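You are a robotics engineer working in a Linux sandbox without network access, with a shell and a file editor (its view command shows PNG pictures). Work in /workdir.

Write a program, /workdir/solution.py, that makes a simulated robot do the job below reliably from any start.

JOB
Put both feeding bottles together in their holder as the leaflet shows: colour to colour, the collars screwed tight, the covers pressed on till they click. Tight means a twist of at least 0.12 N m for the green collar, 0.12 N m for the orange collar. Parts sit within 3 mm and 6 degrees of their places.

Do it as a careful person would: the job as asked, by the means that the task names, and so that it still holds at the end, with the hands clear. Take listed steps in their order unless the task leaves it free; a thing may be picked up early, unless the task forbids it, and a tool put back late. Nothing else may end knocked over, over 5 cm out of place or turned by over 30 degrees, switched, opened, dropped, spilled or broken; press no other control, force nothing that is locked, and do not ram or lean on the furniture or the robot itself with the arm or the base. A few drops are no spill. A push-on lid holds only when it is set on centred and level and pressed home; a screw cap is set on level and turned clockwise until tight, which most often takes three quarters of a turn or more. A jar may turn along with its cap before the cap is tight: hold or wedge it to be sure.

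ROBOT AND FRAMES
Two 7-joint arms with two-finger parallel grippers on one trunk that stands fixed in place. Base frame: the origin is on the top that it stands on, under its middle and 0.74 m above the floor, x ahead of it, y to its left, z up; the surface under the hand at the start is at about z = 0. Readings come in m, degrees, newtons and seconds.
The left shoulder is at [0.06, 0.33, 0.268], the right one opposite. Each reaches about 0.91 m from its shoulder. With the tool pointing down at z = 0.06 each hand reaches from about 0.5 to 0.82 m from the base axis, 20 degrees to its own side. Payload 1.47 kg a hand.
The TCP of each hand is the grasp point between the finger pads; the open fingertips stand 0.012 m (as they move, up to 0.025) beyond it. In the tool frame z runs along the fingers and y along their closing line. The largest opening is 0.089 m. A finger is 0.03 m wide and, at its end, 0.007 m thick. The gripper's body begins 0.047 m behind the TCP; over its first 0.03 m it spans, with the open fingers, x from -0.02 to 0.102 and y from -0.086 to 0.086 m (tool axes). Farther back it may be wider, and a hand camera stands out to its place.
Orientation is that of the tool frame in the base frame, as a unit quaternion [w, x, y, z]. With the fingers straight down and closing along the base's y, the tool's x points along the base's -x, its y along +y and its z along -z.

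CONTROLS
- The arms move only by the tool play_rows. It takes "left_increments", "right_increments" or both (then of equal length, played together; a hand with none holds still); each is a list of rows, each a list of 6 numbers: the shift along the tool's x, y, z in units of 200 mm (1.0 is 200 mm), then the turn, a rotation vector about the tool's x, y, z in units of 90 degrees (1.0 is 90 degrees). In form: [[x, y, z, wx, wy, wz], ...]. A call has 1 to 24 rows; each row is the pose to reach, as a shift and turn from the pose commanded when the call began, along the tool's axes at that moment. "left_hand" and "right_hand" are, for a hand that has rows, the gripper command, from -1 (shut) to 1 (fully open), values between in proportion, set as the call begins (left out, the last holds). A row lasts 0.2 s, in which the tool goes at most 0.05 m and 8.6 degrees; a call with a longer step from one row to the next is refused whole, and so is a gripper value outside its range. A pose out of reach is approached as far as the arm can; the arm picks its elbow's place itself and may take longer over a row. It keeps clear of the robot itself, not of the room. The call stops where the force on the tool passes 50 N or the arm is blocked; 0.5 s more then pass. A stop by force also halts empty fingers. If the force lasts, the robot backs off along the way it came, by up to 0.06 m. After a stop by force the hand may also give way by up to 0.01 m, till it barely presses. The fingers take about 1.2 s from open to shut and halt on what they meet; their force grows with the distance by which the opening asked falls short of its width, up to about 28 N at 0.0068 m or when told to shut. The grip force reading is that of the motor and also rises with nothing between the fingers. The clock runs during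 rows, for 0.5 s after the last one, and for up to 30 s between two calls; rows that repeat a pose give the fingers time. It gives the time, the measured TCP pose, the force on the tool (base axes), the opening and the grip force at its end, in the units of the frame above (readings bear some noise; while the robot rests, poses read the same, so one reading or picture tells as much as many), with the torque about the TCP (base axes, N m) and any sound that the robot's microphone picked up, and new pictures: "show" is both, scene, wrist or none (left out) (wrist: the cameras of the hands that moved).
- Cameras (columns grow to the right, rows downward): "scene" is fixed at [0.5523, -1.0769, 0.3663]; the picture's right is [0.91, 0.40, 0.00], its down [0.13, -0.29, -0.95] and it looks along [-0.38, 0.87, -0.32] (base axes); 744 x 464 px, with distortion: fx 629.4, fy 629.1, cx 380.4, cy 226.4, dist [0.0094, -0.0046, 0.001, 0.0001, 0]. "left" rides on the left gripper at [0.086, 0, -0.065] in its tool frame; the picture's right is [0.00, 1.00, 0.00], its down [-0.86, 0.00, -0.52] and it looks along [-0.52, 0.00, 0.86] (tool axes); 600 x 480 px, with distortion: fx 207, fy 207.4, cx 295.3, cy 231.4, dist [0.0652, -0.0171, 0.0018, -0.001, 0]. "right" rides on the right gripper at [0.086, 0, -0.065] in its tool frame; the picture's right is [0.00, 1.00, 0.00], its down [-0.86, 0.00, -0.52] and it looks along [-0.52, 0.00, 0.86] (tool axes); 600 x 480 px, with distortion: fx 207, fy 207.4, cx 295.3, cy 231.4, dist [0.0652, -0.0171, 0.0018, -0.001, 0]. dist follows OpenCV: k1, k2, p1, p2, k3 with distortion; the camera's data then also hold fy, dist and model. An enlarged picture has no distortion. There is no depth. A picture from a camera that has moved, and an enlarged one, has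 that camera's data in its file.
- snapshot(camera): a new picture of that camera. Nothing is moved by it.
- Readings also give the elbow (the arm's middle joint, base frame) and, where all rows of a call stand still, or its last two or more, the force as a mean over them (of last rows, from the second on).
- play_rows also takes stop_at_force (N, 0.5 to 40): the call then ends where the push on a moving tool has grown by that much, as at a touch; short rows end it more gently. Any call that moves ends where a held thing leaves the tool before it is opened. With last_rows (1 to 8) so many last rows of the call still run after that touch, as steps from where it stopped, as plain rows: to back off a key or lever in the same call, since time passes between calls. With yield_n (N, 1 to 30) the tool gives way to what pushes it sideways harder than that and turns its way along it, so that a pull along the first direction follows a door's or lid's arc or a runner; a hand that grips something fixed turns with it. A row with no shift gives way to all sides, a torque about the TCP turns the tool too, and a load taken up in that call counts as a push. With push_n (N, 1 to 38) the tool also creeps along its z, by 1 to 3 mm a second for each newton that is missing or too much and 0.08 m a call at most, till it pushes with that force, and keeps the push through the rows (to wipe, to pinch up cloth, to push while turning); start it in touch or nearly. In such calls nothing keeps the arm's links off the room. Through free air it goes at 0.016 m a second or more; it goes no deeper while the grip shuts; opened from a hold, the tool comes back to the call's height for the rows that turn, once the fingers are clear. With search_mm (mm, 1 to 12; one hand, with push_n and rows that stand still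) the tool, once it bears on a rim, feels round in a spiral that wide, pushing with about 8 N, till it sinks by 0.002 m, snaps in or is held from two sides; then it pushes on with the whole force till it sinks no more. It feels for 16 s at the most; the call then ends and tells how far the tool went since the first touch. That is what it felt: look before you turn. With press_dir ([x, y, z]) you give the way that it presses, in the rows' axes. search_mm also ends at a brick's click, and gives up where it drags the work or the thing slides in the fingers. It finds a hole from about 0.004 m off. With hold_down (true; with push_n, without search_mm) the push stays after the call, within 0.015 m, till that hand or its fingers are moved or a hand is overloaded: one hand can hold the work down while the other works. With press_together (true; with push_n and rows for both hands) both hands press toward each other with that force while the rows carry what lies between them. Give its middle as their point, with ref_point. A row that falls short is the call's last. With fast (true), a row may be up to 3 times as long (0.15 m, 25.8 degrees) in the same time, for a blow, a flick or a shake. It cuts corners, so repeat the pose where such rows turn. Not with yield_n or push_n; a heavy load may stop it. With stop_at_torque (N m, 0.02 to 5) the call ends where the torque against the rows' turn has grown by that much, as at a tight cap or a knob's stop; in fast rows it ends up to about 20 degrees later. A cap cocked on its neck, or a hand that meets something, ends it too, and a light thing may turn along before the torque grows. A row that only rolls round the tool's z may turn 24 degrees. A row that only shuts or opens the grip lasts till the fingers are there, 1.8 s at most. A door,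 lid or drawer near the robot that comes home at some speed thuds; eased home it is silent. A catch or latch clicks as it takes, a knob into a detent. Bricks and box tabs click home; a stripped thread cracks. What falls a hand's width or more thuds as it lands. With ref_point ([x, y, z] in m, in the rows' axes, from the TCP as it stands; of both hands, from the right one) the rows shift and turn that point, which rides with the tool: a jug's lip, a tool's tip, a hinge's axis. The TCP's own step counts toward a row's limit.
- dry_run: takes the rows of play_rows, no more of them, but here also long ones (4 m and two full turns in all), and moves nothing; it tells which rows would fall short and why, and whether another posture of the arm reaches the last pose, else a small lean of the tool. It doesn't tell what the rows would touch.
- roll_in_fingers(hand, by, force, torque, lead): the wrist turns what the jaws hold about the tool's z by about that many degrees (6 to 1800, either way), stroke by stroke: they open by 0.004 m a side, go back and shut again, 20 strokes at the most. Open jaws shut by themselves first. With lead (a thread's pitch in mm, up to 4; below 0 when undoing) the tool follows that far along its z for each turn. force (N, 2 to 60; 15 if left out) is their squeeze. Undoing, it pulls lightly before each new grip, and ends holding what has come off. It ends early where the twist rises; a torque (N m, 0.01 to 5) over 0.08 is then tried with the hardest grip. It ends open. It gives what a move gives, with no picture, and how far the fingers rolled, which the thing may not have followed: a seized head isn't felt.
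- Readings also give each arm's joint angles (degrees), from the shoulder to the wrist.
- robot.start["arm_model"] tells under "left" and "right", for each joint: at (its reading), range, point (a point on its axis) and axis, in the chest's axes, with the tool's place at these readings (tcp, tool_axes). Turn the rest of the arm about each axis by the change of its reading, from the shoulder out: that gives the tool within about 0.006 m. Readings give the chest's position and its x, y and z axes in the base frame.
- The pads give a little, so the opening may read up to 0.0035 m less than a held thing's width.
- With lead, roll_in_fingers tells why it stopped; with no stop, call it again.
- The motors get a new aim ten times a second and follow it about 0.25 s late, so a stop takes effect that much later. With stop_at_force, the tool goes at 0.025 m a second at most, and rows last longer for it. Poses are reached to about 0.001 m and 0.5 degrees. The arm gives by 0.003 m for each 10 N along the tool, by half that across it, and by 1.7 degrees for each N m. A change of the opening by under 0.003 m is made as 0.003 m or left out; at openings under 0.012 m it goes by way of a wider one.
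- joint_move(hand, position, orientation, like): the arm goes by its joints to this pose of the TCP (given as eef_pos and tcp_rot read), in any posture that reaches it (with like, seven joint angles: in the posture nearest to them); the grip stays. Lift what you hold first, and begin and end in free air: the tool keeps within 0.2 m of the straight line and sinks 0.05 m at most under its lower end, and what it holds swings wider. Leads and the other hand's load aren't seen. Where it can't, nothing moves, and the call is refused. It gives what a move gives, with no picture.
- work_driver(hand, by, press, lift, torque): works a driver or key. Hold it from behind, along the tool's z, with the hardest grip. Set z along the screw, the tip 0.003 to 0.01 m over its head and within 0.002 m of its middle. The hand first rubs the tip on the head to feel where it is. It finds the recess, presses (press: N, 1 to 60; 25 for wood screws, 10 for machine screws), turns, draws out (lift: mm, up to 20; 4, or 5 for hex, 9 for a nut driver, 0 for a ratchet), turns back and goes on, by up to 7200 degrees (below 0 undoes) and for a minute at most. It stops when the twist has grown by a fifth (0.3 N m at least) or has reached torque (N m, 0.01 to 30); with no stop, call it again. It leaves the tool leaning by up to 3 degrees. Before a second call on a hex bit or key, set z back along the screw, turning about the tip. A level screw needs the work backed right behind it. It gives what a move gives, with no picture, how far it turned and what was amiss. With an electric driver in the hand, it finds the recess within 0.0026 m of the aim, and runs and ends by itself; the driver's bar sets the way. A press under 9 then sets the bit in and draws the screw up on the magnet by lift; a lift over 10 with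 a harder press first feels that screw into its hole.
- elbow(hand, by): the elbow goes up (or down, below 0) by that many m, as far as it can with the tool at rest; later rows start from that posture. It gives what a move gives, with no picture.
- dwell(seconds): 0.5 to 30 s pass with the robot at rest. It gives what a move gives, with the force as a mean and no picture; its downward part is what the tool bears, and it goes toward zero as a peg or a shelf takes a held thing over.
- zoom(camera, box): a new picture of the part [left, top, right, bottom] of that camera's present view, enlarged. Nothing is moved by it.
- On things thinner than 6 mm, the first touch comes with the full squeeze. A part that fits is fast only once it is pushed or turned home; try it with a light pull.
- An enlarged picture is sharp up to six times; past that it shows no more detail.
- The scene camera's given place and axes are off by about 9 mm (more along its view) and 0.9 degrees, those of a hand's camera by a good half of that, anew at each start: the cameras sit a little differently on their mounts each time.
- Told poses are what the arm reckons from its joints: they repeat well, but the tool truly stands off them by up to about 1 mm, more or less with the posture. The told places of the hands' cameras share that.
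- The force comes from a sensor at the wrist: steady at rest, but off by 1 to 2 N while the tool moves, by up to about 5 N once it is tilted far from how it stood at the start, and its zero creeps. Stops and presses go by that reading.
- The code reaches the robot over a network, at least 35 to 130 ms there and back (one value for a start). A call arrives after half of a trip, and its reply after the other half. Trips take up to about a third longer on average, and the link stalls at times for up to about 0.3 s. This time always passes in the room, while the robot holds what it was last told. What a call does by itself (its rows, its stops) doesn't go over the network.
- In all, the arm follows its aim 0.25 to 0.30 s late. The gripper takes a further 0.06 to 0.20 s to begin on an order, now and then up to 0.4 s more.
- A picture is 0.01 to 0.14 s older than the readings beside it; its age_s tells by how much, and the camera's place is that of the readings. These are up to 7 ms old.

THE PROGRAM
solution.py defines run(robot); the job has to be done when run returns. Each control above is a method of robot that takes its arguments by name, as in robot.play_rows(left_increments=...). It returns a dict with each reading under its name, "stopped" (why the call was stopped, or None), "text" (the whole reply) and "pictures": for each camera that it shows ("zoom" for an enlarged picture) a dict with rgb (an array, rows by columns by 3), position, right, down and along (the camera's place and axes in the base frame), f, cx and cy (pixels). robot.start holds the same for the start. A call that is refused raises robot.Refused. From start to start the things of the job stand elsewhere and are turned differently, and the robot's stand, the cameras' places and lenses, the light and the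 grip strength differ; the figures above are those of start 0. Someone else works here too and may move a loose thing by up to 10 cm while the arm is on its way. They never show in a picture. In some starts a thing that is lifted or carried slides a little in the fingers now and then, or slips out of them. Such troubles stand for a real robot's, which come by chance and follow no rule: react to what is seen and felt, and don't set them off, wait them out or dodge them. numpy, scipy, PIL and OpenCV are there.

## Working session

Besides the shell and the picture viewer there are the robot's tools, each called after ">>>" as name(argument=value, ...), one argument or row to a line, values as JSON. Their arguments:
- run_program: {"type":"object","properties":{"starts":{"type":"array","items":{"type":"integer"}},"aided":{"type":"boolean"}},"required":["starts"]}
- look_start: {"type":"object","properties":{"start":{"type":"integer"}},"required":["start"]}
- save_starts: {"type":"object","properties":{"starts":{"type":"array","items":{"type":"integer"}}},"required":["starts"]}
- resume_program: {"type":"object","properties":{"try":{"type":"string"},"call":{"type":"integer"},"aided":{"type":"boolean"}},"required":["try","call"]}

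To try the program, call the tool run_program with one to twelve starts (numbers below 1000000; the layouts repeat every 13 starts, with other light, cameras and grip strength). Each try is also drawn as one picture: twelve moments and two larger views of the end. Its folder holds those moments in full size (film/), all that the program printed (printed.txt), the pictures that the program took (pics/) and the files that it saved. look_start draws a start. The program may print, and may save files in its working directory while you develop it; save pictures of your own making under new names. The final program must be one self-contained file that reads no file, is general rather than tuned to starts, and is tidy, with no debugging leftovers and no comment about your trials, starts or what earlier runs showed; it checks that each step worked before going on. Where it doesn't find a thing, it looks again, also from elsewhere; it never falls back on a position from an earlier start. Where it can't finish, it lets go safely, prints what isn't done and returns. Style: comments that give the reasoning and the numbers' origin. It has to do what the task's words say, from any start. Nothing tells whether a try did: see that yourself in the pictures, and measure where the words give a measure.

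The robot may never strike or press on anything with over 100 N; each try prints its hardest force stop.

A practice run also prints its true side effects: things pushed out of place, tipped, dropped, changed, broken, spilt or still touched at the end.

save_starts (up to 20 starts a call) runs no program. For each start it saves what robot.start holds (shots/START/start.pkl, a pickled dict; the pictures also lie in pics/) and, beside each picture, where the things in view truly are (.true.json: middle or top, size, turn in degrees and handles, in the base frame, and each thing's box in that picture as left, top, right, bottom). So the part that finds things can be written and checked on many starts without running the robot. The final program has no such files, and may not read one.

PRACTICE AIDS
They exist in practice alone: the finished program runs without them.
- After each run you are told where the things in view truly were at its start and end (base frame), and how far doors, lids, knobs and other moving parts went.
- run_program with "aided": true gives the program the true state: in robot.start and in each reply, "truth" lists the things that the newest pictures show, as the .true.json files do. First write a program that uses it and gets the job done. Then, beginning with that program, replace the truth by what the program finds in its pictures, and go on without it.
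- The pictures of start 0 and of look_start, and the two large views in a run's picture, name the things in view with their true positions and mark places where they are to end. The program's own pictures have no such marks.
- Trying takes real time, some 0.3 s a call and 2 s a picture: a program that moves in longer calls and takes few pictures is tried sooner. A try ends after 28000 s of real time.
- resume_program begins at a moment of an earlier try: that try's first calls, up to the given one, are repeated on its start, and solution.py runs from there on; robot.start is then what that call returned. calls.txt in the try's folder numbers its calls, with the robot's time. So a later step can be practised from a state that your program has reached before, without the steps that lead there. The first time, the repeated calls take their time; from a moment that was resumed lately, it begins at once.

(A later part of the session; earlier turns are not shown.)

```bash
cd /workdir; cat src/g_handle.py src/h_fasten.py
```

```text
# ---------------------------------------------------------------- picking and placing

def tipped(tilt):
    return pose_of(np.zeros(3), turn([0, tilt, 0]))


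def span_of(points, tool, width, rises=(0,)):
    """How far apart the fingers must be to clear the points, at that pose and at these heights over it."""
    x, y, z = np.concatenate([apply(np.linalg.inv(raised(tool, rise)), points) for rise in rises]).T
    return 2 * np.abs(y[(np.abs(x) < 0.017) & (z < fingertip(width))]).max(initial=0)


# The tool's pose in the room and in the part's frame, the part's width there, the opening to come with,
# and whether the part can be righted from this hold.
Grasp = namedtuple("Grasp", "cost tool hold width opening rights")


class Handler(Scout):
    """Picks parts up, sets them down and sets them in their places."""

    def __init__(self, robot):
        super().__init__(robot)
        self.outline = None     # of the held part, as it looked when it was gripped
        self.width = 0          # the opening at that time
        self.exact = False      # whether the hold is known well enough to set the part in its place

    def seat_of(self, part):
        """Where the part is to go, and how far over that it waits for a look at what is below."""
        below = [other for other in self.room.stack(part.colour) if other is not part]
        top = max(other.position[2] + other.solid.height for other in below)
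        # The camera has to see past the part in the hand.
        gap = {BOTTLES: 0.065, TEATS: 0.045}.get(part.kind, 0.03)
        return at_height(below[-1].position, part.kind.seat), top + gap - part.kind.seat

    def seat_hold(self, part, hold):
        """The hold at which the part is let go, counted from its seat."""
        if part.kind is VENTS:
            # Fingers round the flange must stop over the bottle's rim.
            lowest = part.kind.seat + apply(hold, hand_points(part.kind.width)[:12])[:, 2].min()
            return raised(hold, max(RIM + 0.002 - lowest, 0))
        # A squeezed teat binds on the 10 mm boss of the vent tube; let go, it springs round and slides down.
        return raised(hold, 0.006) if part.kind is TEATS else hold

    def seat_yaw(self, part, hold, cramped):
        seat, wait = self.seat_of(part)
        but = self.room.stack(part.colour)[1:] + [part]
        return self.choose_yaw(seat, self.seat_hold(part, hold), wait, part.kind.width + 0.016, but, 0.004, cramped)

    def lower(self, pose, guarded, force):
        """Down to the pose, the last stretch slowly and ending at a touch. Returns how far it stayed above."""
        height = self.arm.pose()[2, 3] - pose[2, 3]
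        if height > guarded + 0.005:
            self.arm.move([raised(pose, height - 0.005), raised(pose, guarded)], length=0.03)
        stopped = self.arm.play([pose], length=0.005, stop_at_force=force)["stopped"]
        if stopped and "force" not in stopped:
            raise Trouble(stopped)
        return self.arm.pose()[2, 3] - pose[2, 3]

    def look_in_hand(self):
        solid = self.held.solid
        middle = apply(self.arm.pose() @ np.linalg.inv(self.hold), solid.height / 2 * UP)
        return self.arm.look_closely(middle, max(2 * solid.radius, solid.height) + 0.035)

    def squeeze(self, kind, width):
        """Grips a rigid part hard, and a soft one only so hard that it keeps its shape."""
        self.arm.grip(width - kind.gives if kind.gives else 0)
        if kind.gives and self.arm.state["right_grip_force"] < 2:
            self.arm.grip(self.arm.opening - 0.0032)    # the least step that the gripper makes

    def close_on(self, part, width):
        """Grips the part where it is known to be that wide."""
        before = self.arm.opening
        self.squeeze(part.kind, width)
        if not (self.arm.holds() and abs(self.arm.opening - width) < 0.008):
            self.arm.grip(before)
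            raise Trouble(f"the fingers missed the {part}")
        self.held, self.width, part.pose = part, self.arm.opening, None

    def plan_pick(self, part):
        """How to take a standing part: (hold, rise, yaw, opening, whether that hold suits its seat too), or None."""
        kind, second_best = part.kind, None
        for cramped, margin, slack in ((False, 0.005, 0.02), (False, 0.001, 0.01), (True, 0.001, 0.01)):
            # The part keeps its lean in the fingers, so the lean has to suit both ends of the way.
            # Leaning backward lifts the camera off the leaflet.
            for lean in LEANS + (-10, -20, -30):
                hold, opening = kind.hold(lean), 2 * part.solid.radius + slack
                rise = max(HOVER - part.position[2] - hold[2, 3], part.solid.height - kind.tips + 0.03)
                yaw = self.choose_yaw(part.position, hold, rise, opening, [part], margin, cramped)
                if yaw is not None:
                    if self.seat_yaw(part, hold, cramped) is not None:
                        return hold, rise, yaw, opening, True
                    second_best = second_best or (hold, rise, yaw, opening, False)
        return second_best

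    def pick_standing(self, part, plan):
        kind = part.kind
        hold, rise, yaw, opening, self.exact = plan
        self.travel(raised(hand_at(part.position, yaw, hold), rise), opening)
        self.measure(part)
        if self.lower(hand_at(part.position, yaw, hold), part.solid.height - kind.tips + 0.01, 6) > 0.002:
            raise Trouble(f"the fingers met something at the {part}")
        self.measure(part, 0.008)
        # Closing centres and squares the part between the pads; along them it stays where it was seen.
        standing = hand_at(part.position, yaw, np.eye(4))
        self.close_on(part, kind.width)
        self.hold = hold
        view = self.look_in_hand()
        seen = np.linalg.inv(standing) @ view.tool
        self.hold = pose_of(seen[:3, 3] * [1, 0, 1], turn([0, np.degrees(np.arcsin(-seen[2, 0])), 0]) @ DOWN)
        self.outline = Outline(view, part.solid, view.tool @ np.linalg.inv(self.hold))

    def check_hold(self):
        """Sees whether the part has slid or swung in the fingers since it was gripped, and takes that in."""
        view, kind = self.look_in_hand(), self.held.kind
        pose = view.tool @ np.linalg.inv(self.hold)
        slides = np.arange(-0.002, 0.016, 0.00025)
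        scores = edge_score([view], self.outline, pose, -slides[:, None] * UP)
        best = (scores - 5 * np.abs(slides)).argmax()
        # Between flat pads a part can only shift in their plane and swing about the line they close on.
        pivot, line = pose_of((kind.tips + 0.008) * UP), np.arange(-0.014, 0.0141, 0.001)
        shifts = np.array([(x, 0, z) for x in line for z in line]) @ pose[:3, :3].T
        tries = []
        for swing in range(-24, 25, 4):
            swung = pose @ pivot @ tipped(swing) @ np.linalg.inv(pivot)
            found = edge_score([view], self.outline, swung, shifts, 0.7 * MM) - 3 * np.linalg.norm(shifts, axis=1)
            tries.append((found.max() - abs(swing) / 300, pose_of(shifts[found.argmax()]) @ swung))
        free = fit_edges([view], self.outline, max(tries, key=lambda item: item[0])[1], [0.003, 0.001, 0.003, 1, 4, 0])
        free_score = edge_score([view], self.outline, free)[0]
        if max(free_score, scores[best]) < SEEN * 0.7:
            self.exact = False
            raise Trouble(f"the {self.held} is not in the fingers as it was")
        if scores[best] > 0.8 * free_score:
            self.hold = raised(self.hold, slides[best] * (abs(slides[best]) > 0.0006))
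        else:
            self.hold = np.linalg.inv(free) @ view.tool
            # One picture fixes a long part's pose well enough, but not a short one's.
            self.exact = kind in (BOTTLES, VENTS)

    def put(self, part):
        """Sets the held part in its place and lets go."""
        kind = part.kind
        yaw = self.seat_yaw(part, self.hold, False)
        yaw = self.seat_yaw(part, self.hold, True) if yaw is None else yaw
        if yaw is None:
            self.exact = False
            return
        seat, wait = self.seat_of(part)
        self.travel(raised(hand_at(seat, yaw, self.hold), wait))
        self.check_stack(part.colour)
        self.check_hold()
        if not self.exact:
            return
        seat = self.seat_of(part)[0]
        goal = hand_at(seat, yaw, self.seat_hold(part, self.hold))
        try:
            self.insert(kind, goal)
        except Dropped:
            # So near its seat, a part that leaves the fingers has most likely just arrived early.
            if self.arm.pose()[2, 3] > goal[2, 3] + 0.02:
                raise
        self.let_go(0.016, part.solid.height - kind.tips + 0.02)
        part.pose, part.placed, part.doubted, part.turned, part.clicked = pose_of(seat), True, True, 0, False
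        self.check_stack(part.colour)
        part.left_at = None

    def insert(self, kind, goal):
        """Lowers the held part until it is caught so that it can be let go."""
        # The slow stretch begins a little over where the part first comes close to what is below.
        guarded = {BOTTLES: 0.036, VENTS: 0.02, TEATS: 0.012, COLLARS: 0.02, COVERS: 0.015}[kind]
        short = self.lower(raised(goal, -0.0005), guarded, 5)
        if short > 0.0035 and kind in (BOTTLES, COLLARS, COVERS):
            # These fit with half a millimetre to spare, so the hand may have to feel its way in.
            self.arm.push_down(8 if kind is BOTTLES else 5, search_mm=4)
            short = self.arm.pose()[2, 3] - goal[2, 3]
        # The short parts cannot fall off from here, and a teat drawn back would pull the vent tube along.
        if short > 0.012 and kind in (BOTTLES, VENTS):
            self.arm.lift(self.seat_of(self.held)[1] - short)
            self.exact = kind is VENTS
            raise Trouble(f"the {self.held} caught {short / MM:.0f} mm above its seat")

    def let_go(self, wider, rise):
        part = self.held
        part.left_at = apply(self.arm.pose() @ np.linalg.inv(self.hold), part.kind.anchors[-1] * UP)
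        self.arm.grip(min(self.width + part.kind.gives + wider, OPEN))
        self.held, part.astray = None, True
        self.arm.lift(max(rise, 0.04))

    # ------------------------------------------------------------ parts that have fallen over

    def resting(self, part, hold, tilt):
        """The hold's pose over a spot of table on which the part, so tilted, just touches; None if the hand cannot."""
        lowest = apply(tipped(tilt), part.solid.skin)[:, 2].min()
        pose = raised(tipped(tilt) @ hold, -lowest)
        lift = max(0.003 - apply(pose, hand_points(2 * part.solid.radius + 0.02))[:, 2].min(), 0)
        # Beyond 60 degrees of lean the wrist comes down among the things on the table.
        return raised(pose, lift) if lift < 0.008 and -pose[2, 2] > 0.49 else None

    def standing_up(self, part, hold):
        """The pose for setting the part on its foot, as nearly upright as the hold allows, or None."""
        tilts = sorted(range(-part.kind.topples, part.kind.topples + 1, 2), key=abs) if part.kind is not VENTS else ()
        return next((pose for pose in (self.resting(part, hold, tilt) for tilt in tilts) if pose is not None), None)

    def lying_down(self, part, hold):
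        poses = [self.resting(part, hold, sign * part.kind.lying) for sign in (-1, 1)]
        return next((pose for pose in poses if pose is not None), None)

    def grasps_of_fallen(self, part, pose, waist, roll=0):
        """Ways to take a part that lies so across that waist; `roll` tips the hand to one side."""
        kind, tilt, side = part.kind, tilt_of(pose), bearing(pose[:3, 2])
        height, radius = waist
        width = kind.width if tilt < 30 else 2 * radius
        shell, is_flange = part.solid.shell, kind is VENTS and radius > 0.01
        if tilt > 172:
            frames = [(yaw, 180, 0) for yaw in range(0, 360, 20)]
        else:
            # The pads close across the axis. Taken askew, a part turns between them as they close, but a disc does not.
            frames = [(side + back + skew, sign * tilt, abs(skew)) for back, sign in ((0, 1), (180, -1))
                      for skew in (0, 15, -15, 30, -30, 45, -45)[:3 if is_flange else None]]
        for yaw, signed, skew in frames:
            frame = pose_of(apply(pose, height * UP), turn(yaw * UP)) @ tipped(signed)
            frame = frame @ pose_of(-height * UP, turn(roll * UP))
            for lean in range(-48, 43, 6):
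                hold = kind.hold(lean - signed) if tilt < 30 else side_hold(height, radius, lean - signed)
                # The fingers reach only as far round the part as the table lets them.
                tips = apply(frame @ hold, hand_points(width + 0.014 * bool(roll))[:12])
                back = max(0.003 - tips[:, 2].min(), 0)
                hold = hold @ pose_of(back / (frame @ hold)[2, 2] * UP)
                opening = max(span_of(apply(pose, shell), frame @ hold, width, (0, 0.015, 0.03, 0.045)), width) + 0.013
                if back > 0.006 or opening > OPEN or tilt >= 30 and span_of(shell, hold, width) > width + 0.003:
                    continue
                if kind is VENTS:
                    # A vent tube cannot stand: held by its flange from above, it goes straight into its bottle.
                    rights = is_flange and not skew and 0 <= lean - signed <= 52
                else:
                    rights = self.standing_up(part, hold) is not None
                if rights or self.lying_down(part, hold) is not None:
                    # A hold that stands the part up with little tilt left is worth a stronger lean.
                    steep = max(abs(wrap(lean - signed)) - 36, 0) / 12 if rights else 10
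                    yield Grasp(abs(lean) / 30 + skew / 10 + steep, frame @ hold, hold, width, opening, rights)

    def cost_of_grasp(self, part, grasp, place=np.eye(4)):
        tool = place @ grasp.tool
        cost = self.cost_of(tool, 0.1, grasp.opening, apply(tool, fingertip(grasp.width) * UP), [part], 0.002)
        return np.inf if cost is None else cost + grasp.cost

    def choose_grasp(self, part):
        """A grasp within reach that rights the fallen part, or else one by which it can be laid somewhere better."""
        ways = [(waist, roll) for roll in (0, 18, -18) for waist in part.kind.waists]
        # After two misses the next way comes first.
        first = part.misses // 2 % len(ways)
        for waist, roll in ways[first:] + ways[:first]:
            grasps = self.grasps_of_fallen(part, part.pose, waist, roll)
            options = [(self.cost_of_grasp(part, grasp), grasp) for grasp in grasps]
            grasps = [grasp for cost, grasp in sorted(options, key=lambda option: option[0]) if cost < np.inf]
            righting, plain = ([grasp for grasp in grasps if grasp.rights == wanted] for wanted in (True, False))
            for grasp in righting[:25] + plain[:30]:
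                if self.can_reach(grasp.tool, 0.1):
                    return grasp
        return None

    def pick_fallen(self, part, grasp):
        pose = part.pose
        part.misses += 1
        self.travel(raised(grasp.tool, 0.1), grasp.opening)
        if self.lower(grasp.tool, 2 * part.solid.radius + 0.005, 6) > 0.005:
            raise Trouble(f"the fingers met something at the fallen {part}")
        self.hold = grasp.hold @ np.linalg.inv(grasp.tool) @ self.arm.pose()
        self.close_on(part, grasp.width)
        self.exact, part.misses = False, 0
        if tilt_of(pose) < 30:
            # One that stands aslant leans in or on something, and is drawn off it along its own axis.
            self.arm.play([pose_of(0.03 * pose[:3, 2]) @ self.arm.pose()], length=0.01)
        if grasp.rights and part.kind is VENTS:
            self.find_vent_in_hand()

    def find_vent_in_hand(self):
        """Sees how the vent tube hangs; its flange may have cocked between the pads."""
        view, flange = self.look_in_hand(), VENTS.waists[0, 0] * UP
        poses = [view.tool @ np.linalg.inv(self.hold) @ pose_of(flange, turn([cock, 0, 0])) @ pose_of(-flange)
                 for cock in range(-32, 33, 2)]
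        pose = max(poses, key=lambda pose: edge_score([view], VENT, pose, blur=1.5 * MM)[0])
        pose = fit_edges([view], VENT, pose, [0.003, 0.003, 0.003, 3, 3, 0])
        self.hold, self.outline = np.linalg.inv(pose) @ view.tool, Outline(view, VENT, pose)
        self.exact = edge_score([view], VENT, pose)[0] > SEEN and abs(self.hold[2, 1]) < 0.3

    def shut_hands_at(self, part, point):
        """The handiest poses in which the shut fingertips get down to that point of the part."""
        tips, hands = hand_points(0)[:12], []
        for yaw, lean, roll in product(range(0, 360, 15), range(-24, 49, 12), range(-48, 49, 16)):
            turned = turn(yaw * UP) @ turn([roll, lean, 0]) @ DOWN
            points = tips @ turned.T
            tool = pose_of(point - points[points[:, 2] < points[:, 2].min() + MM].mean(0), turned)
            cost = self.cost_of(tool, 0.1, 0, point, [part], 0.0015) if elbow_room(tool) > 0 else None
            hands += [] if cost is None else [(cost + np.hypot(lean, roll) / 60, tool)]
        return [tool for _, tool in sorted(hands, key=lambda item: item[0])[:40]]

    def choose_shove(self, part, middle):
        """The shut hand's poses behind the part and at the end of a shove, and the part's shift; or None."""
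        shell, inside = apply(part.pose, part.solid.shell), self.survey.table_top()
        # A part that lies on the table cannot climb the 8 mm plates; one that lies on them can slide off.
        shell = shell[shell[:, 2] > min(middle[2] - part.solid.radius, 0.008) + 0.004]

        def room_at(shift):
            """How far the part would be from the tall things and the arm's foot, which keep the hand off."""
            return min(self.room.clearance(at_height(middle + shift, 0.06), [part]), apart(middle + shift, BASE) - 0.09)

        def lets_pass(shift):
            return self.room.clearance(shell + shift, [part]) > -0.003 and inside[cell_of(middle + 1.5 * shift)]

        def is_free(tool, but):
            points = self.swept([raised(tool, z) for z in (0, 0.02, 0.05)], 0)
            return min(self.room.clearance(points, but), points[..., 2].min()) > 0.0015

        hands, shoves = self.shut_hands_at(part, middle), []
        for step in (0.008 * heading(angle) for angle in range(0, 360, 15)):
            shifts = list(takewhile(lets_pass, (count * step for count in range(1, 12))))
            for tool in hands if shifts and max(map(room_at, shifts)) > room_at(0) else ():
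                # A face that overhangs wedges the part down, so the foremost corner should be as low as its middle.
                fingers = apply(tool, hand_points(0)[:24])
                overhang = fingers[(fingers @ (unit(step) - 0.3 * UP)).argmax(), 2] - middle[2]
                # The stroke begins just behind the part, or over the thin end of one that tapers.
                starts = ((above, pose_of((above - overhang) * UP - back * step) @ tool)
                          for above in np.arange(0, overhang + 0.007, 0.006) for back in range(2, 7))
                above, start = next((item for item in starts if is_free(item[1], [])), (0, None))
                for shift in shifts if start is not None else ():
                    end = pose_of(shift + step / 2) @ start
                    if not is_free(end, [part]):
                        break
                    shoves.append(((room_at(shift) - room_at(0)) * (1 if above < 0.007 else 0.3), start, end, shift))
        for gain, start, end, shift in sorted(shoves, key=lambda shove: -shove[0])[:40]:
            if gain > 0.001 and self.can_reach(start, 0.1) and self.can_reach(end, 0.1):
                return start, end, shift
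        return None

    def shove_out(self, part):
        """Where the fingers cannot get round a part, their shut tips shove it to where they can."""
        middle = apply(part.pose, np.median(part.kind.anchors) * UP)
        # A bottle that stands would only be knocked over.
        shove = self.choose_shove(part, middle) if part.kind is not BOTTLES or tilt_of(part.pose) > 30 else None
        if shove is None:
            raise Trouble(f"no way to take the {part}")
        start, end, shift = shove
        self.travel(raised(start, 0.1), 0)
        if self.lower(start, 2 * part.solid.radius, 4) > 0.005:
            raise Trouble(f"the fingers met something behind the {part}")
        part.left_at = apply(part.pose, part.kind.anchors[-1] * UP) + shift
        part.pose, part.astray = None, True
        self.arm.play([end], length=0.005, stop_at_force=5)
        self.arm.lift(0.1)

    def free_spots(self):
        """Bare spots well inside the table's edges where the arm moves freely, the roomy and near ones first."""
        bare = self.survey.likeness([("table", 0, 0, 44, 1)], 0)
        inside = cv2.distanceTransform(self.survey.table_top().astype(np.uint8), cv2.DIST_L2, 5) * CELL
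        spots = []
        for spot in (BASE + r * heading(a) for r in np.arange(0.22, 0.56, 0.04) for a in range(-36, 76, 8)):
            room = self.room.clearance(np.array([spot + 0.1 * UP, spot]))
            if bare[cell_of(spot)] > 0.85 and room > 0.045 and inside[cell_of(spot)] > 0.06:
                merit = 3 * min(room, 0.11) + 3 * min(inside[cell_of(spot)], 0.13) - apart(spot, self.arm.pose()[:3, 3])
                spots.append((merit, spot))
        return [spot for _, spot in sorted(spots, key=lambda item: -item[0])]

    def set_down(self, part):
        """Stands the held part on a free spot; where the hold does not allow that, lays it there ready for it."""
        pose = self.standing_up(part, self.hold)
        stands = pose is not None
        pose = pose if stands else self.lying_down(part, self.hold)
        if pose is None:
            raise Trouble(f"the {part} cannot be set down as it is held")
        pose = pose_of(-at_height(apply(pose @ np.linalg.inv(self.hold), part.solid.height / 2 * UP), 0)) @ pose
        resting, opening = pose @ np.linalg.inv(self.hold), 2 * part.solid.radius + 0.02
        # A part that is laid down has to be taken up once more, and the spot must suit that grasp as well.
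        grasps = [] if stands else self.grasps_of_fallen(part, resting, part.kind.waists[0])
        again = sorted(grasps, key=lambda grasp: grasp.cost)[:1]
        options = []
        for rank, spot in enumerate(self.free_spots()[:16]):
            for yaw in bearing(spot - BASE) + np.arange(-150, 151, 30):
                place = hand_at(spot, yaw, np.eye(4))
                cost = self.cost_of(place @ pose, 0.1, opening, spot, [], 0.01)
                if cost is not None and self.room.clearance(apply(place @ resting, part.solid.skin)) > 0.02:
                    cost += sum(self.cost_of_grasp(part, grasp, place) for grasp in again)
                    options.append((cost + rank / 10, place))
        for _, place in sorted(options, key=lambda option: option[0])[:30]:
            if all(self.can_reach(place @ tool, 0.1) for tool in [pose] + [grasp.tool for grasp in again]):
                break
        else:
            raise Trouble(f"no free spot for the {part}")
        # The part may hang lower in the fingers than is known, so all of the way down is felt.
        self.travel(raised(place @ pose, 0.06))
        self.lower(raised(place @ pose, -0.002), 0.06, 4)
        self.let_go(0.024, 0.1)
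        if not stands:
            self.snags.append(place @ pose)     # should it have to be laid down again, then not in the same way


# ---------------------------------------------------------------- screwing and pressing

TIGHT = 0.16            # N m: the 0.12 asked for, and a margin for the sensor
MOST_TWIST = 0.3        # a stroke ends here, to spare the thread


class Fitter(Handler):
    """Fastens the parts that have been set on."""

    def choose_sweep(self, collar, opening):
        """A hold on the collar, and the yaws between which the hand can turn it in one stroke."""
        position, but = at_height(collar.position, COLLAR_TIGHT), self.room.stack(collar.colour)
        side, options = bearing(position - BASE), []
        for lean in LEANS[:5]:
            poses = {twist: hand_at(position, side + twist, COLLARS.hold(lean)) for twist in range(-120, 121, 10)}
            free = [twist for twist, pose in poses.items()
                    if self.room.clearance(self.swept([pose, raised(pose, 0.05)], opening), but) > 0.008]
            for first, span in ((first, span) for first in free for span in (160, 120, 90, 60, 40)):
                twists = range(first, first - span - 1, -10)
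                if all(twist in free for twist in twists):
                    cramped = any(is_cramped(poses[twist]) for twist in twists)
                    merit = span - abs(2 * first - span) / 4 - 3 * lean - 150 * cramped
                    options.append((merit, lean, side + first, span, [poses[twist] for twist in twists[::2]]))
        for _, lean, first, span, poses in sorted(options, key=lambda option: -option[0])[:60]:
            way = self.route(raised(poses[0], 0.06))
            if way is not None and self.arm.reaches(way + poses):
                return COLLARS.hold(lean), first, first - span
        raise Trouble(f"no room to turn the {collar}")

    def twist(self, axis):
        """The wrist's torque about the upright line through that point; clockwise turning makes it positive."""
        state = self.arm.state
        return state["right_wrist_torque"][2] + np.cross(self.arm.pose()[:3, 3] - axis, state["right_ft_force"])[2]

    def stroke(self, axis, angle, push, opening):
        """Grips the collar, turns it clockwise while pressing it down, and lets go. Returns angle and twist."""
        self.arm.grip(0)
        start = self.arm.pose()
        about, count = pose_of(at_height(axis, 0)), min(int(np.ceil(angle / (8 if angle > 45 else 4))), 22)
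        poses = [about @ pose_of(np.zeros(3), turn(-angle * i / count * UP)) @ np.linalg.inv(about) @ start
                 for i in range(1, count + 1)]
        # Still rows come first, so that the push has built up when the turn begins.
        reply = self.arm.push_down(push, [start] * min(24 - count, 6) + poses, stop_at_torque=MOST_TWIST)
        turned, loaded = -wrap(bearing(self.arm.pose()[:3, 0]) - bearing(start[:3, 0])), self.twist(axis)
        self.arm.grip(opening)
        # After a stop the arm slackens at once, so the reading no longer shows the twist.
        return turned, MOST_TWIST if "torque grew" in (reply["stopped"] or "") else loaded - self.twist(axis)

    def screw(self, collar):
        """Only friction in the socket holds the bottle: 0.012 to 0.016 N m for each newton that presses it down."""
        opening = 2 * COLLAR.radius + 0.014
        hold, first, last = self.choose_sweep(collar, opening)
        self.travel(raised(hand_at(collar.position, first, hold), 0.06), opening)
        self.check_stack(collar.colour)
        if self.lower(hand_at(collar.position, first, hold), 0.03, 6) > 0.002:
            raise Trouble(f"the fingers met something at the {collar}")
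        # 7 N holds the bottle against the free thread's 0.03 N m; the last strokes need more.
        for push in [7] * 24 + [14, 17, 20, 14, 20]:
            left = THREAD_TURNS + 10 - collar.turned
            if push == 7 and left < 5:
                continue
            turned, twist = self.stroke(collar.position, min(first - last, left if push == 7 else 40), push, opening)
            collar.turned += turned
            foot = max(COLLARS.seat - THREAD_PITCH * collar.turned / 360, COLLAR_TIGHT)
            collar.pose = pose_of(at_height(collar.position, foot))
            if twist > TIGHT:
                break
            # The arm gave by 0.3 mm a newton, and its aim is still that much too deep.
            now, place = bearing(self.arm.pose()[:3, 0]), collar.position + 0.0003 * push * UP
            yaws = np.linspace(now, now + wrap(first - now), int(abs(wrap(first - now)) / 15) + 2)[1:]
            stopped = self.arm.play([hand_at(place, yaw, hold) for yaw in yaws], 0.07, 16, fast=True)["stopped"]
            if stopped:
                raise Trouble(stopped)
        self.arm.lift(0.065)
        if twist <= TIGHT:
            raise Trouble(f"the {collar} does not get tight")
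        collar.pose = pose_of(at_height(collar.position, COLLAR_TIGHT))
        self.check_stack(collar.colour)
        collar.fastened = True

    def press(self, cover):
        """Presses on the cover's flat top with the shut fingertips: a grip on its sides would slide."""
        but = self.room.stack(cover.colour)
        for cramped, lean in ((cramped, lean) for cramped in (False, True) for lean in LEANS):
            # A leaning hand touches with the fingertips' low corner.
            corner = pose_of([-0.013 * bool(lean), 0, -fingertip(0)])
            hold = pose_of(COVER.height * UP, turn([0, lean, 0]) @ DOWN) @ corner
            yaw = self.choose_yaw(cover.position, hold, 0.04, 0, but, 0.004, cramped)
            if yaw is not None:
                break
        else:
            raise Trouble(f"no way to press the {cover}")
        self.travel(raised(hand_at(cover.position, yaw, hold), 0.04), 0)
        self.check_stack(cover.colour)
        clicks = self.arm.clicks
        self.lower(raised(hand_at(cover.position, yaw, hold), -0.001), 0.008, 4)
        self.arm.push_down(30)
        self.arm.lift(0.055)
        cover.clicked |= self.arm.clicks > clicks
        if not cover.clicked:
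            raise Trouble(f"the {cover} did not click")
        cover.pose = pose_of(at_height(cover.position, COVER_HOME))
        self.check_stack(cover.colour)
        cover.fastened = True
```

```bash
cd /workdir; cat src/f_look.py src/i_run.py
```

```text
# ---------------------------------------------------------------- getting about and looking

HOVER = 0.15                            # TCP height at which the fingertips pass over a standing bottle
LEANS = (0, 5, 10, 15, 20, 26, 32)      # close to its own foot the arm reaches only with the hand leaning outward
# Where the camera looks the table over from: distance and direction from the arm's foot, and height.
# A round ends out in front, from where the arm gets everywhere.
LOOKOUTS = ((0.38, -25, 0.30), (0.28, 55, 0.30), (0.22, 90, 0.24), (0.20, 130, 0.22), (0.30, 15, 0.30))
# The camera faces back toward the fingers; with them 30 degrees ahead it also sees the table's outer parts.
FAR_LOOKOUTS = ((0.42, 85, 0.34), (0.48, 60, 0.36), (0.52, 30, 0.36),
                (0.48, -50, 0.32), (0.52, -25, 0.32), (0.52, 0, 0.34))
SEEN = 0.3                              # edge score that shows a part to be there: it earns about 0.6, clutter 0.15


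def lookout(radius, side, z, lean=0):
    return hand_at(BASE + radius * heading(side) + z * UP, side, pose_of(np.zeros(3), turn([0, lean, 0]) @ DOWN))


class Scout:
    """Takes the hand about without touching anything, and keeps track of where things are."""

    def __init__(self, robot):
        self.arm, self.room = Arm(robot), Room()
        self.survey = None      # the latest wide pictures
        self.holder_seen = False    # whether they showed the holder
        self.held = None        # the part in the hand
        self.hold = None        # the tool's pose in that part's frame
        self.snags = []         # the tool's poses where steps went wrong; the next try goes another way if it can

    def swept(self, poses, opening, load=None):
        """Points of hand and wrist at these poses, and of a load given by its points in the tool frame."""
        points = hand_points(opening) if load is None else np.r_[hand_points(opening), load]
        wrist = 0.055 * np.r_[np.eye(3), -np.eye(3)]
        return np.array([np.r_[apply(pose, points), wrist_centre(pose) + wrist] for pose in poses])

    def route(self, goal):
        """The lowest way to the goal that passes well over everything, or None."""
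        start = self.arm.pose()
        load = apply(np.linalg.inv(self.hold), self.held.solid.skin) if self.held else None
        for z in np.arange(max(min(start[2, 3], goal[2, 3]), HOVER), 0.5, 0.025):
            up, over = at_least(start, z), at_least(goal, z)
            across = arc(up, over)
            points = self.swept([up] + in_steps(up, across, 0.015, 8), self.arm.opening, load)
            # Even where nothing is known to stand, someone may have put a bottle by now.
            lowest = BOTTLE.height + 0.008 if self.held and apart(start[:3, 3], goal[:3, 3]) > 0.03 else 0.02
            if self.room.clearance(points) > 0.015 and points[..., 2].min() > lowest:
                return [up] * bool(z > start[2, 3]) + across + [goal] * bool(z > goal[2, 3])
        return None

    def travel(self, goal, opening=None):
        way = self.route(goal)
        if way is None:
            raise Trouble("no free way for the arm")
        if self.held:
            # A part is drawn out of where it stands gently, and is well clear before the way bends.
            way = in_steps(self.arm.pose(), way[:1], 0.025, 8) + way
        self.arm.move(way, opening, fast=self.held is None)

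    def cost_of(self, pose, rise, opening, sight, but, margin=0.005):
        """How awkward it is to come straight down to this pose and see that point from it; None if too tight."""
        poses = [raised(pose, z) for z in np.linspace(0, rise, int(rise / 0.015) + 2)]
        twist = wrap(bearing(pose[:3, 0]) - bearing(pose[:3, 3] - BASE))
        points = self.swept(poses, opening)
        if abs(twist) > 160 or points[..., 2].min() < 0.0015 or is_stretched(poses[-1]):
            return None
        free = self.room.clearance(points, but)
        if free < margin:
            return None
        ring = np.array([sight + 0.02 * heading(a) for a in range(0, 360, 45)])
        blind = np.mean([self.room.hides((p @ MOUNT)[:3, 3], ring, but) for p in (poses[0], poses[-1])])
        swing = abs(wrap(bearing(pose[:3, 0]) - bearing(self.arm.pose()[:3, 0])))
        cramped = ramp(min(map(elbow_room, poses)), 0.06, 0)
        snags = sum(apart(snag[:3, 3], pose[:3, 3]) < 0.02 and np.linalg.norm(difference(snag, pose)[1]) < 20
                    for snag in self.snags)
        twisted = abs(twist) / 100 + 3 * ramp(abs(twist), 120, 160)     # the last joint ends at 175 degrees
        return twisted + swing / 400 + 4 * ramp(free, 0.02, 0) + 4 * blind + 4 * cramped + 3 * snags

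    def can_reach(self, pose, rise):
        way = self.route(raised(pose, rise))
        # A little more reach toward the arm's foot is asked for, to leave room for corrections.
        nearer = pose_of(0.005 * unit(at_height(BASE - pose[:3, 3], 0))) @ pose
        return way is not None and self.arm.reaches(way + [pose, nearer])

    def choose_yaw(self, position, hold, rise, opening, but, margin=0.005, cramped=False):
        """The best way to turn the hand for working straight down onto a place, or None."""
        side, options = bearing(position - BASE), []
        for yaw in side + np.arange(-150, 151, 15):
            pose = hand_at(position, yaw, hold)
            if cramped or not is_cramped(pose):
                cost = self.cost_of(pose, rise, opening, position + 0.02 * UP, but, margin)
                options += [(cost, yaw)] * (cost is not None)
        # Reach is best with the camera's side outward, so the least twisted of all is always among those tried.
        options = sorted(options)[:5] + sorted(sorted(options)[5:], key=lambda option: abs(option[1] - side))[:2]
        return next((yaw for _, yaw in options if self.can_reach(hand_at(position, yaw, hold), rise)), None)

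    def go_home(self):
        """Up, and by the joints into the plain elbow-up posture from which everything is reached best."""
        # Right beside its foot the arm cannot rise straight, and first backs out along the fingers.
        starts = [self.arm.pose() @ pose_of(-back * UP) for back in (0, 0.04, 0.08)]
        start = next((pose for pose in starts if pose[2, 3] > 0.18 or self.arm.reaches([pose, at_least(pose, 0.18)])),
                     starts[0])
        self.arm.play([start, at_least(start, 0.34)])
        home = lookout(0.36, -25, 0.36)
        x, y, z, w = Rotation.from_matrix(home[:3, :3]).as_quat()
        self.arm.call("joint_move", hand="right", position=home[:3, 3].tolist(), orientation=[w, x, y, z],
                      like=[-25, -20, 0, 120, 0, 80, 0])

    def raise_elbow(self):
        """Near its foot the arm swings the elbow aside and leaves it there; upright it is at about 0.56 m."""
        if self.arm.state["right_elbow"][2] < 0.5:
            self.arm.call("elbow", hand="right", by=0.2)

    def park_left_arm(self):
        """Up over the leaflet and off to its own side."""
        start = self.arm.pose("left")
        way = [raised(start, 0.42 - start[2, 3]), pose_of([0.36, 0.36, 0.42], start[:3, :3])]
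        self.arm.call("play_rows", left_increments=self.arm.rows(in_steps(start, way, 0.048, 8)[:24], "left"))

    # ------------------------------------------------------------ the whole table

    def views_from(self, lookouts):
        views = []
        for pose in lookouts:
            try:
                self.travel(pose, None if self.held else OPEN)
            except Dropped:
                raise
            except Trouble:
                pass    # a picture from wherever the hand got to serves too
            views.append(self.past_load(self.arm.look()))
        return views

    def look_round(self, aside=0):
        """Wide pictures from all the lookouts; `aside` shifts them, for a second opinion."""
        self.go_home()
        self.find_all(self.views_from(lookout(r + aside / 400, side - aside, z) for r, side, z in LOOKOUTS))

    def find_all(self, views):
        """Confirms each thing where it was, and searches the table for those that are not there."""
        room, table = self.room, table_colour(views)
        room.leaflet = Survey(views, table).leaflet()
        self.survey = survey = Survey(views, table, lambda eye, points: leaflet_hides(room.leaflet, eye, points))
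        allowed = near_the_arm()

        def claim(position, radius):
            allowed[np.linalg.norm(GRID - position[:2], axis=-1) < radius + 0.012] = False

        def search(part, foot, within=True):
            found = survey.candidates(part.visible_solid, part.kind.marks(part.colour), foot, allowed & within, 5)
            return [item for item in found if item[0] > 0.08]

        def still_there(part):
            near = survey.nearest_views(part.position + part.solid.height * UP)
            hidden = self.hider(room.stack(part.colour) if part.placed else [part])
            return fit_standing(near, part.visible_solid, part.position, 0.004, hidden)[1] > SEEN

        def places_of(stack):
            # A stack is confirmed by its socket or bottle, and found anew by what is on top of it.
            socket, top = stack[0], stack[-1]
            if socket.pose is None:
                return search(top, 0)
            if any(map(still_there, stack[:2])):
                return [(1, socket.position)]
            # Someone may shift the holder by 0.1 m and turn it, but it does not get farther.
            return search(top, top.position[2], np.linalg.norm(GRID - socket.position[:2], axis=-1) < 0.15)

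        stacks = [room.stack(colour) for colour in COLOURS]
        green, orange = map(places_of, stacks)
        # Green is on the left for one who faces the leaflet.
        pairs = [(a[0] + b[0], a[1], b[1]) for a in green for b in orange
                 if abs(apart(a[1], b[1]) - SOCKET_PITCH) < 0.012
                 and (len(stacks[0]) > 1 or (b[1] - a[1]) @ room.leaflet[:3, 0] > 0)]
        for colour, position in zip(COLOURS, max(pairs, key=lambda pair: pair[0])[1:] if pairs else ()):
            room.move_stack(colour, position)
        self.holder_seen = bool(pairs) or any(merit == 1 for merit, _ in green + orange)
        for part in room.standing():
            if part.placed or still_there(part):
                claim(part.position, part.solid.radius)
            else:
                part.pose = None
        # The most telling looks come first, so that their places are not offered to the others.
        for kind in (COLLARS, VENTS, BOTTLES, COVERS, TEATS):
            sought = [part for part in (room.parts[kind, colour] for colour in COLOURS)
                      if part.pose is None and not (part.placed or part.astray or part is self.held)]
            for part in sought:
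                for _, position in search(part, kind.foot)[:1]:
                    part.pose = pose_of(position)
                    claim(position, part.solid.radius)
            places = [part.position for part in sought if part.pose is not None]
            if len(places) == 2 and kind in (BOTTLES, VENTS, TEATS):
                # Bottles are told apart by their bands; of two like parts each goes to the socket on its side.
                greenness = survey.greenness if kind is BOTTLES else lambda place: -place @ room.leaflet[:3, 0]
                if greenness(places[0]) < greenness(places[1]):
                    sought[0].pose, sought[1].pose = sought[1].pose, sought[0].pose
            if places and kind is VENTS:
                room.pegs = places if len(places) == 2 else room.pegs + places

    # ------------------------------------------------------------ single things

    def look_from(self, poses, point, size, but=()):
        """An enlarged picture of the point from the first of the poses that is free and has it in sight, or None."""
        ring = point + np.array([0.02 * heading(a) for a in range(0, 360, 45)])
        for pose in poses:
            column = self.swept([raised(pose, z) for z in (0, 0.03, 0.06, 0.09)], OPEN)
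            in_sight = self.room.hides((pose @ MOUNT)[:3, 3], ring, but).mean() < 0.3
            if in_sight and self.room.clearance(column, but) > 0.02:
                way = self.route(pose)
                if way is not None and self.arm.reaches(way):
                    self.arm.move(way, OPEN, fast=True)
                    return self.arm.look_closely(point, size)
        return None

    def calibrate_camera(self, collar):
        """Looks at a collar from all round and from near and far: only the camera's true place explains it all."""
        side, views = bearing(collar.position - BASE), []
        for twist, offset in ((110, (-0.05, 0.06, 0.22)), (110, (0, 0, 0.08)), (0, (-0.04, -0.06, 0.15)),
                              (0, (0, 0, 0.07)), (-110, (0, 0, 0.08)), (-110, (0.02, 0.03, 0.22))):
            poses = [raised(hand_at(collar.position, side + twist + more, pose_of(offset, DOWN)), higher)
                     for higher in (0, 0.07) for more in (0, 25, -25, 45, -45)]
            views.append(self.look_from(poses, collar.position + 0.011 * UP, 0.1, [collar]))
        views = [view for view in views if view is not None]
        error, scores = calibrate(views, COLLAR, collar.position) if len(views) >= 4 else (None, [0])
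        # From so near a collar earns 0.7. If it was moved between the pictures, some of them do not fit.
        if min(scores) < 0.55:
            raise Trouble("the camera could not be calibrated")
        self.arm.camera_error = error
        for view in self.survey.views:
            view.error = error
        for part in self.room.standing():
            part.pose = None
        self.find_all(self.survey.views)

    def hider(self, but):
        """A test for what the things in the room, but for these, hide from the camera."""
        return lambda eye, points: self.room.hides(eye, points, but)

    def past_load(self, view):
        """The view, told where the part in the hand covers it."""
        if self.held:
            view.load = self.held.solid, self.hold @ np.linalg.inv(view.tool)
        return view

    def look_at(self, part, reach):
        """An enlarged picture of an upright part, with room round it for it to be off by that reach."""
        solid = part.visible_solid
        low = max(solid.above, 0)
        size = max(2 * solid.radius, solid.height - low) + 2 * reach + 0.015
        return self.past_load(self.arm.look_closely(part.position + (low + solid.height) / 2 * UP, size))

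    def measure(self, part, reach=0.012):
        """Looks closely at a part that stands by itself, and corrects its place."""
        views = [self.look_at(part, reach)]
        position, score = fit_standing(views, part.solid, part.position, reach, self.hider([part]))
        if score < SEEN:
            raise Trouble(f"the {part} is not where it was")
        part.pose = pose_of(position)

    def check_stack(self, colour):
        """Looks closely at a stack, corrects its place and makes sure that the part on top sits right."""
        stack = self.room.stack(colour)
        top, hidden = stack[-1], self.hider(stack)
        views = [self.look_at(top, 0.012)]

        def locate(parts):
            # A bottle has play in its socket, so under one the socket does not count.
            position, score = fit_standing(views, Pile(parts[1:] or parts), at_height(top.position, 0), 0.012, hidden)
            if score > SEEN:
                self.room.move_stack(colour, position)
            return score > SEEN

        if locate(stack):
            position, score = fit_standing(views, top.visible_solid, top.position, 0.002, hidden)
            if score > SEEN and apart(position, top.position) < 0.0025:
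                top.doubted = False
                return
        in_place = len(stack) > 1 and locate(stack[:-1])
        # A part that has been seen to sit right is given up only on a second look, and none with the holder astray.
        if top.doubted and len(stack) > 1 and (in_place or self.holder_seen):
            top.left_at = apply(top.pose, top.kind.anchors[-1] * UP) if in_place else None
            top.pose, top.placed, top.fastened, top.astray = None, False, False, True
        top.doubted = True
        raise Trouble(f"the {top} does not sit right" if in_place else f"the {top} is not where it was")

    def own_colour(self, part, view, point):
        """How surely each pixel has the part's colour, and how far the pixel counts."""
        colour = colour_maps(view, self.survey.table)[part.hue]
        if part.kind is BOTTLES:
            # Its bands are thin, so they are widened by 4 mm.
            colour = cv2.dilate(colour, np.ones((2 * round(0.004 * view.pixels_per_metre(point)) + 1,) * 2, np.uint8))
        others = [apply(other.pose, other.solid.skin) for other in self.room.standing([part])
                  if other.hue == part.hue and other.kind in STEPS[1:]]
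        # A burnt-out pixel cannot speak against the colour, nor one on another such part for it.
        return colour, np.maximum(colour, view.rgb.max(-1) < 250) * ~covered(view, others)

    def recognise(self, part, views, point):
        """The pose and edge score of a part that the enlarged pictures show near that point."""
        kind, hidden = part.kind, self.hider([part] + self.room.stack(part.colour))
        maps = [self.own_colour(part, view, point) for view in views]

        def is_coloured(pose):
            points, found, free = apply(pose, kind.paint), 0, 0
            for view, (colour, unclaimed) in zip(views, maps):
                pixels = view.project(points)[None]
                counts = sample(unclaimed, pixels)[0] * view.sees(points)
                found, free = found + counts @ sample(colour, pixels)[0], free + counts.sum()
            # Gloss and the part's own far side take away about half of it.
            return found / max(free, len(points) / 3) > 0.3

        pose, score = fit_any_pose(views, kind, point, is_coloured, hidden)
        if pose is not None:
            # The point may have been well off, so the search is made once more round what was found.
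            anchors = apply(pose, kind.anchors[:, None] * UP)
            nearest = anchors[np.linalg.norm(anchors - point, axis=1).argmin()]
            if np.linalg.norm(nearest - point) > 0.009 and score < 0.6:
                pose, score = max((pose, score), fit_any_pose(views, kind, nearest, is_coloured, hidden),
                                  key=lambda fit: fit[1])
        return pose, score

    def inspect(self, part, point):
        """Finds how a part lies near that point, from two sides. Returns whether it is there."""
        side = bearing(point - BASE)
        # The camera needs no place right over the part, so the arm need be neither cramped nor stretched.
        over = BASE + np.clip(apart(point, BASE), 0.2, 0.64) * heading(side) + max(point[2] + 0.16, 0.2) * UP
        under = [other for other in self.room.standing() if apart(other.position, point) < 0.03 and other.placed]
        views = []
        for twists in ((70, 110, 40, 150, 20), (-70, -110, -40, -150, -20), (0,)):
            poses = [hand_at(over, side + twist, pose_of(up * UP, DOWN)) for up in (0, 0.08) for twist in twists]
            view = self.look_from(poses, point, 1.5 * part.solid.height + 0.06, under) if len(views) < 2 else None
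            views += [view] * (view is not None)
        pose, score = self.recognise(part, views, point) if views else (None, 0)
        if score < SEEN + 0.05:
            return False
        if tilt_of(pose) < 5:
            # Upright: on the table unless it is clearly higher.
            middle = apply(pose, part.solid.height / 2 * UP) - part.solid.height / 2 * UP
            pose = pose_of(middle if middle[2] > 0.004 else at_height(middle, 0))
        part.pose = pose
        return True

    def likely_places(self, part, allowed):
        """Where the latest wide pictures show the part's colour with the bare table behind it."""
        top = self.survey.table_top()

        def hidden(eye, points):
            # The floor is orange too, and the leaflet shows all the parts in their colours.
            ground = eye + (points - eye) * (eye[2] / np.maximum(eye[2] - points[..., 2:], 0.01))
            return leaflet_hides(self.room.leaflet, eye, ground) | ~top[cell_of(ground)]

        views = self.survey.views
        maps = [np.multiply(*self.own_colour(part, view, at_height(view.camera[:3, 3], 0))) for view in views]
        return Survey(views, self.survey.table, hidden).patches(maps, allowed)

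    def search_for(self, part):
        """Finds a part that may lie anywhere and any way round: first near by, then as far as the arm reaches."""
        # On its own stack it is hard to make out from afar, so that place is always looked at.
        seat = at_height(self.room.stack(part.colour)[0].position, part.kind.seat + part.kind.anchors[-1])
        places = [place for place in self.likely_places(part, near_the_arm()) if np.linalg.norm(place - seat) > 0.03]
        if any(self.inspect(part, place) for place in places[:1] + [seat] + places[1:]):
            return
        self.go_home()
        views = self.survey.views[:len(LOOKOUTS)] + self.views_from(lookout(*place, -30) for place in FAR_LOOKOUTS)
        self.survey = Survey(views, self.survey.table, self.survey.hidden)
        farther = near_the_arm() & (np.linalg.norm(GRID - seat[:2], axis=-1) > 0.16)
        if not any(self.inspect(part, place) for place in self.likely_places(part, farther)):
            raise Trouble(f"the {part} is nowhere to be seen")


# ---------------------------------------------------------------- the job

# A picture with nothing usable in it can make a fit break down; that counts as a step gone wrong too.
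FAILURES = (Trouble, ValueError, cv2.error)


class Job(Fitter):
    """Decides what to do next, and what to do when that fails."""

    def prepare(self):
        """Finds the things and calibrates the camera, looking again from elsewhere if need be."""
        self.park_left_arm()
        for attempt in range(4):
            try:
                self.look_round(12 * attempt)
                collars = [self.room.parts[COLLARS, colour] for colour in COLOURS]
                collars = [collar for collar in collars if collar.pose is not None]
                if not collars or self.room.parts[SOCKETS, "green"].pose is None:
                    raise Trouble("the holder or the collars are not to be seen")
                # The hand can circle the collar that is farthest from the arm's foot best.
                return self.calibrate_camera(max(collars, key=lambda collar: apart(collar.position, BASE)))
            except FAILURES as trouble:
                last = trouble
        raise last

    def advance(self, part):
        """Does the next thing that brings the part nearer to being done."""
        self.raise_elbow()
        if self.held:
            return self.put(part) if self.held is part and self.exact else self.set_down(self.held)
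        if part.placed:
            return self.screw(part) if part.kind is COLLARS else self.press(part)
        if part.left_at is not None:
            point, part.left_at = part.left_at, None
            if not self.inspect(part, point):
                raise Trouble(f"the {part} is not where it was let go")
        if part.pose is None:
            self.search_for(part)
        if self.is_seated(part):
            part.pose, part.placed, part.doubted = pose_of(self.seat_of(part)[0]), True, True
        elif tilt_of(part.pose) == 0 and (plan := self.plan_pick(part)):
            self.pick_standing(part, plan)
        elif tilt_of(part.pose) > 0 and (grasp := self.choose_grasp(part)):
            self.pick_fallen(part, grasp)
        else:
            self.shove_out(part)

    def is_seated(self, part):
        """Whether a part has come to rest on its seat by itself."""
        half = part.solid.height / 2 * UP
        off = apply(part.pose, half) - self.seat_of(part)[0] - half
        # A collar on the neck has caught the thread and would lift the bottle; the grip that turns it squares it.
        slant, sunk = (12, 0.007) if part.kind is COLLARS else (5, 0.0035)
        return np.hypot(off[0], off[1]) < 0.004 and -sunk < off[2] < 0.0035 and tilt_of(part.pose) < slant

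    def recover(self, part, count):
        """Gets the hand clear after a step went wrong, and looks at how things stand now."""
        self.arm.call("dwell", seconds=1.5)     # time for the fingers to close in if they are empty
        if self.held and self.arm.holds():
            self.exact &= abs(self.arm.opening - self.width) < 0.005
            if not self.exact and count < 3:
                return
        else:
            if self.arm.holds():
                self.arm.grip(min(self.arm.opening + 0.014, OPEN))
            if self.held:
                self.held.astray, self.held = True, None
            if not part.placed and (part.astray or count > 1):
                part.pose, part.astray = None, True
        if part.left_at is None:
            self.look_round(10 * (count % 3))
            if self.held and not self.holder_seen:
                # The part in the hand covers much of each picture.
                self.set_down(self.held)
                self.look_round()

    def due(self, colours):
        """The first part in the leaflet's order that is not done, or None."""
        parts = (self.room.parts[kind, colour] for kind in STEPS for colour in colours)
        return next((part for part in parts if not part.done), None)

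    def work(self):
        """Goes through the leaflet's steps. A bottle that cannot be finished does not hold up the other."""
        colours, steps, troubles, trouble = list(COLOURS), Counter(), Counter(), None
        while part := self.due(colours):
            steps[part] += 1
            try:
                if trouble:
                    self.recover(part, troubles[part])
                else:
                    self.advance(part)
                trouble = None
            except FAILURES as new:
                trouble = str(new)
                troubles[part] += 1
                self.snags.append(self.arm.pose())
            # A part takes three steps at the most, and some six more each time it falls.
            if steps[part] > 36 and not part.done:
                print(f"Giving up on the {part}: {trouble or 'it cannot be brought upright'}.")
                colours.remove(part.colour)

    def withdraw(self):
        """Leaves nothing in the hand, and takes the hand clear."""
        for attempt in range(3):
            try:
                if self.held and attempt < 2:
                    self.set_down(self.held)
                elif self.held:
                    # With no free spot to be had, the part is let go where it first touches down.
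                    self.lower(raised(self.arm.pose(), 0.03 - self.arm.pose()[2, 3]), 1, 4)
                    self.let_go(0.024, 0.1)
                return self.go_home()
            except FAILURES:
                self.held = self.held if self.arm.holds() else None


def run(robot):
    job = Job(robot)
    try:
        job.prepare()
        job.work()
    except FAILURES as trouble:
        print(f"Cannot begin: {trouble}.")
    job.withdraw()
    undone = [str(part) for part in job.room.parts.values() if not part.done]
    print("Not done: " + ", ".join(undone) + "." if undone else "Both bottles are put together.")
```

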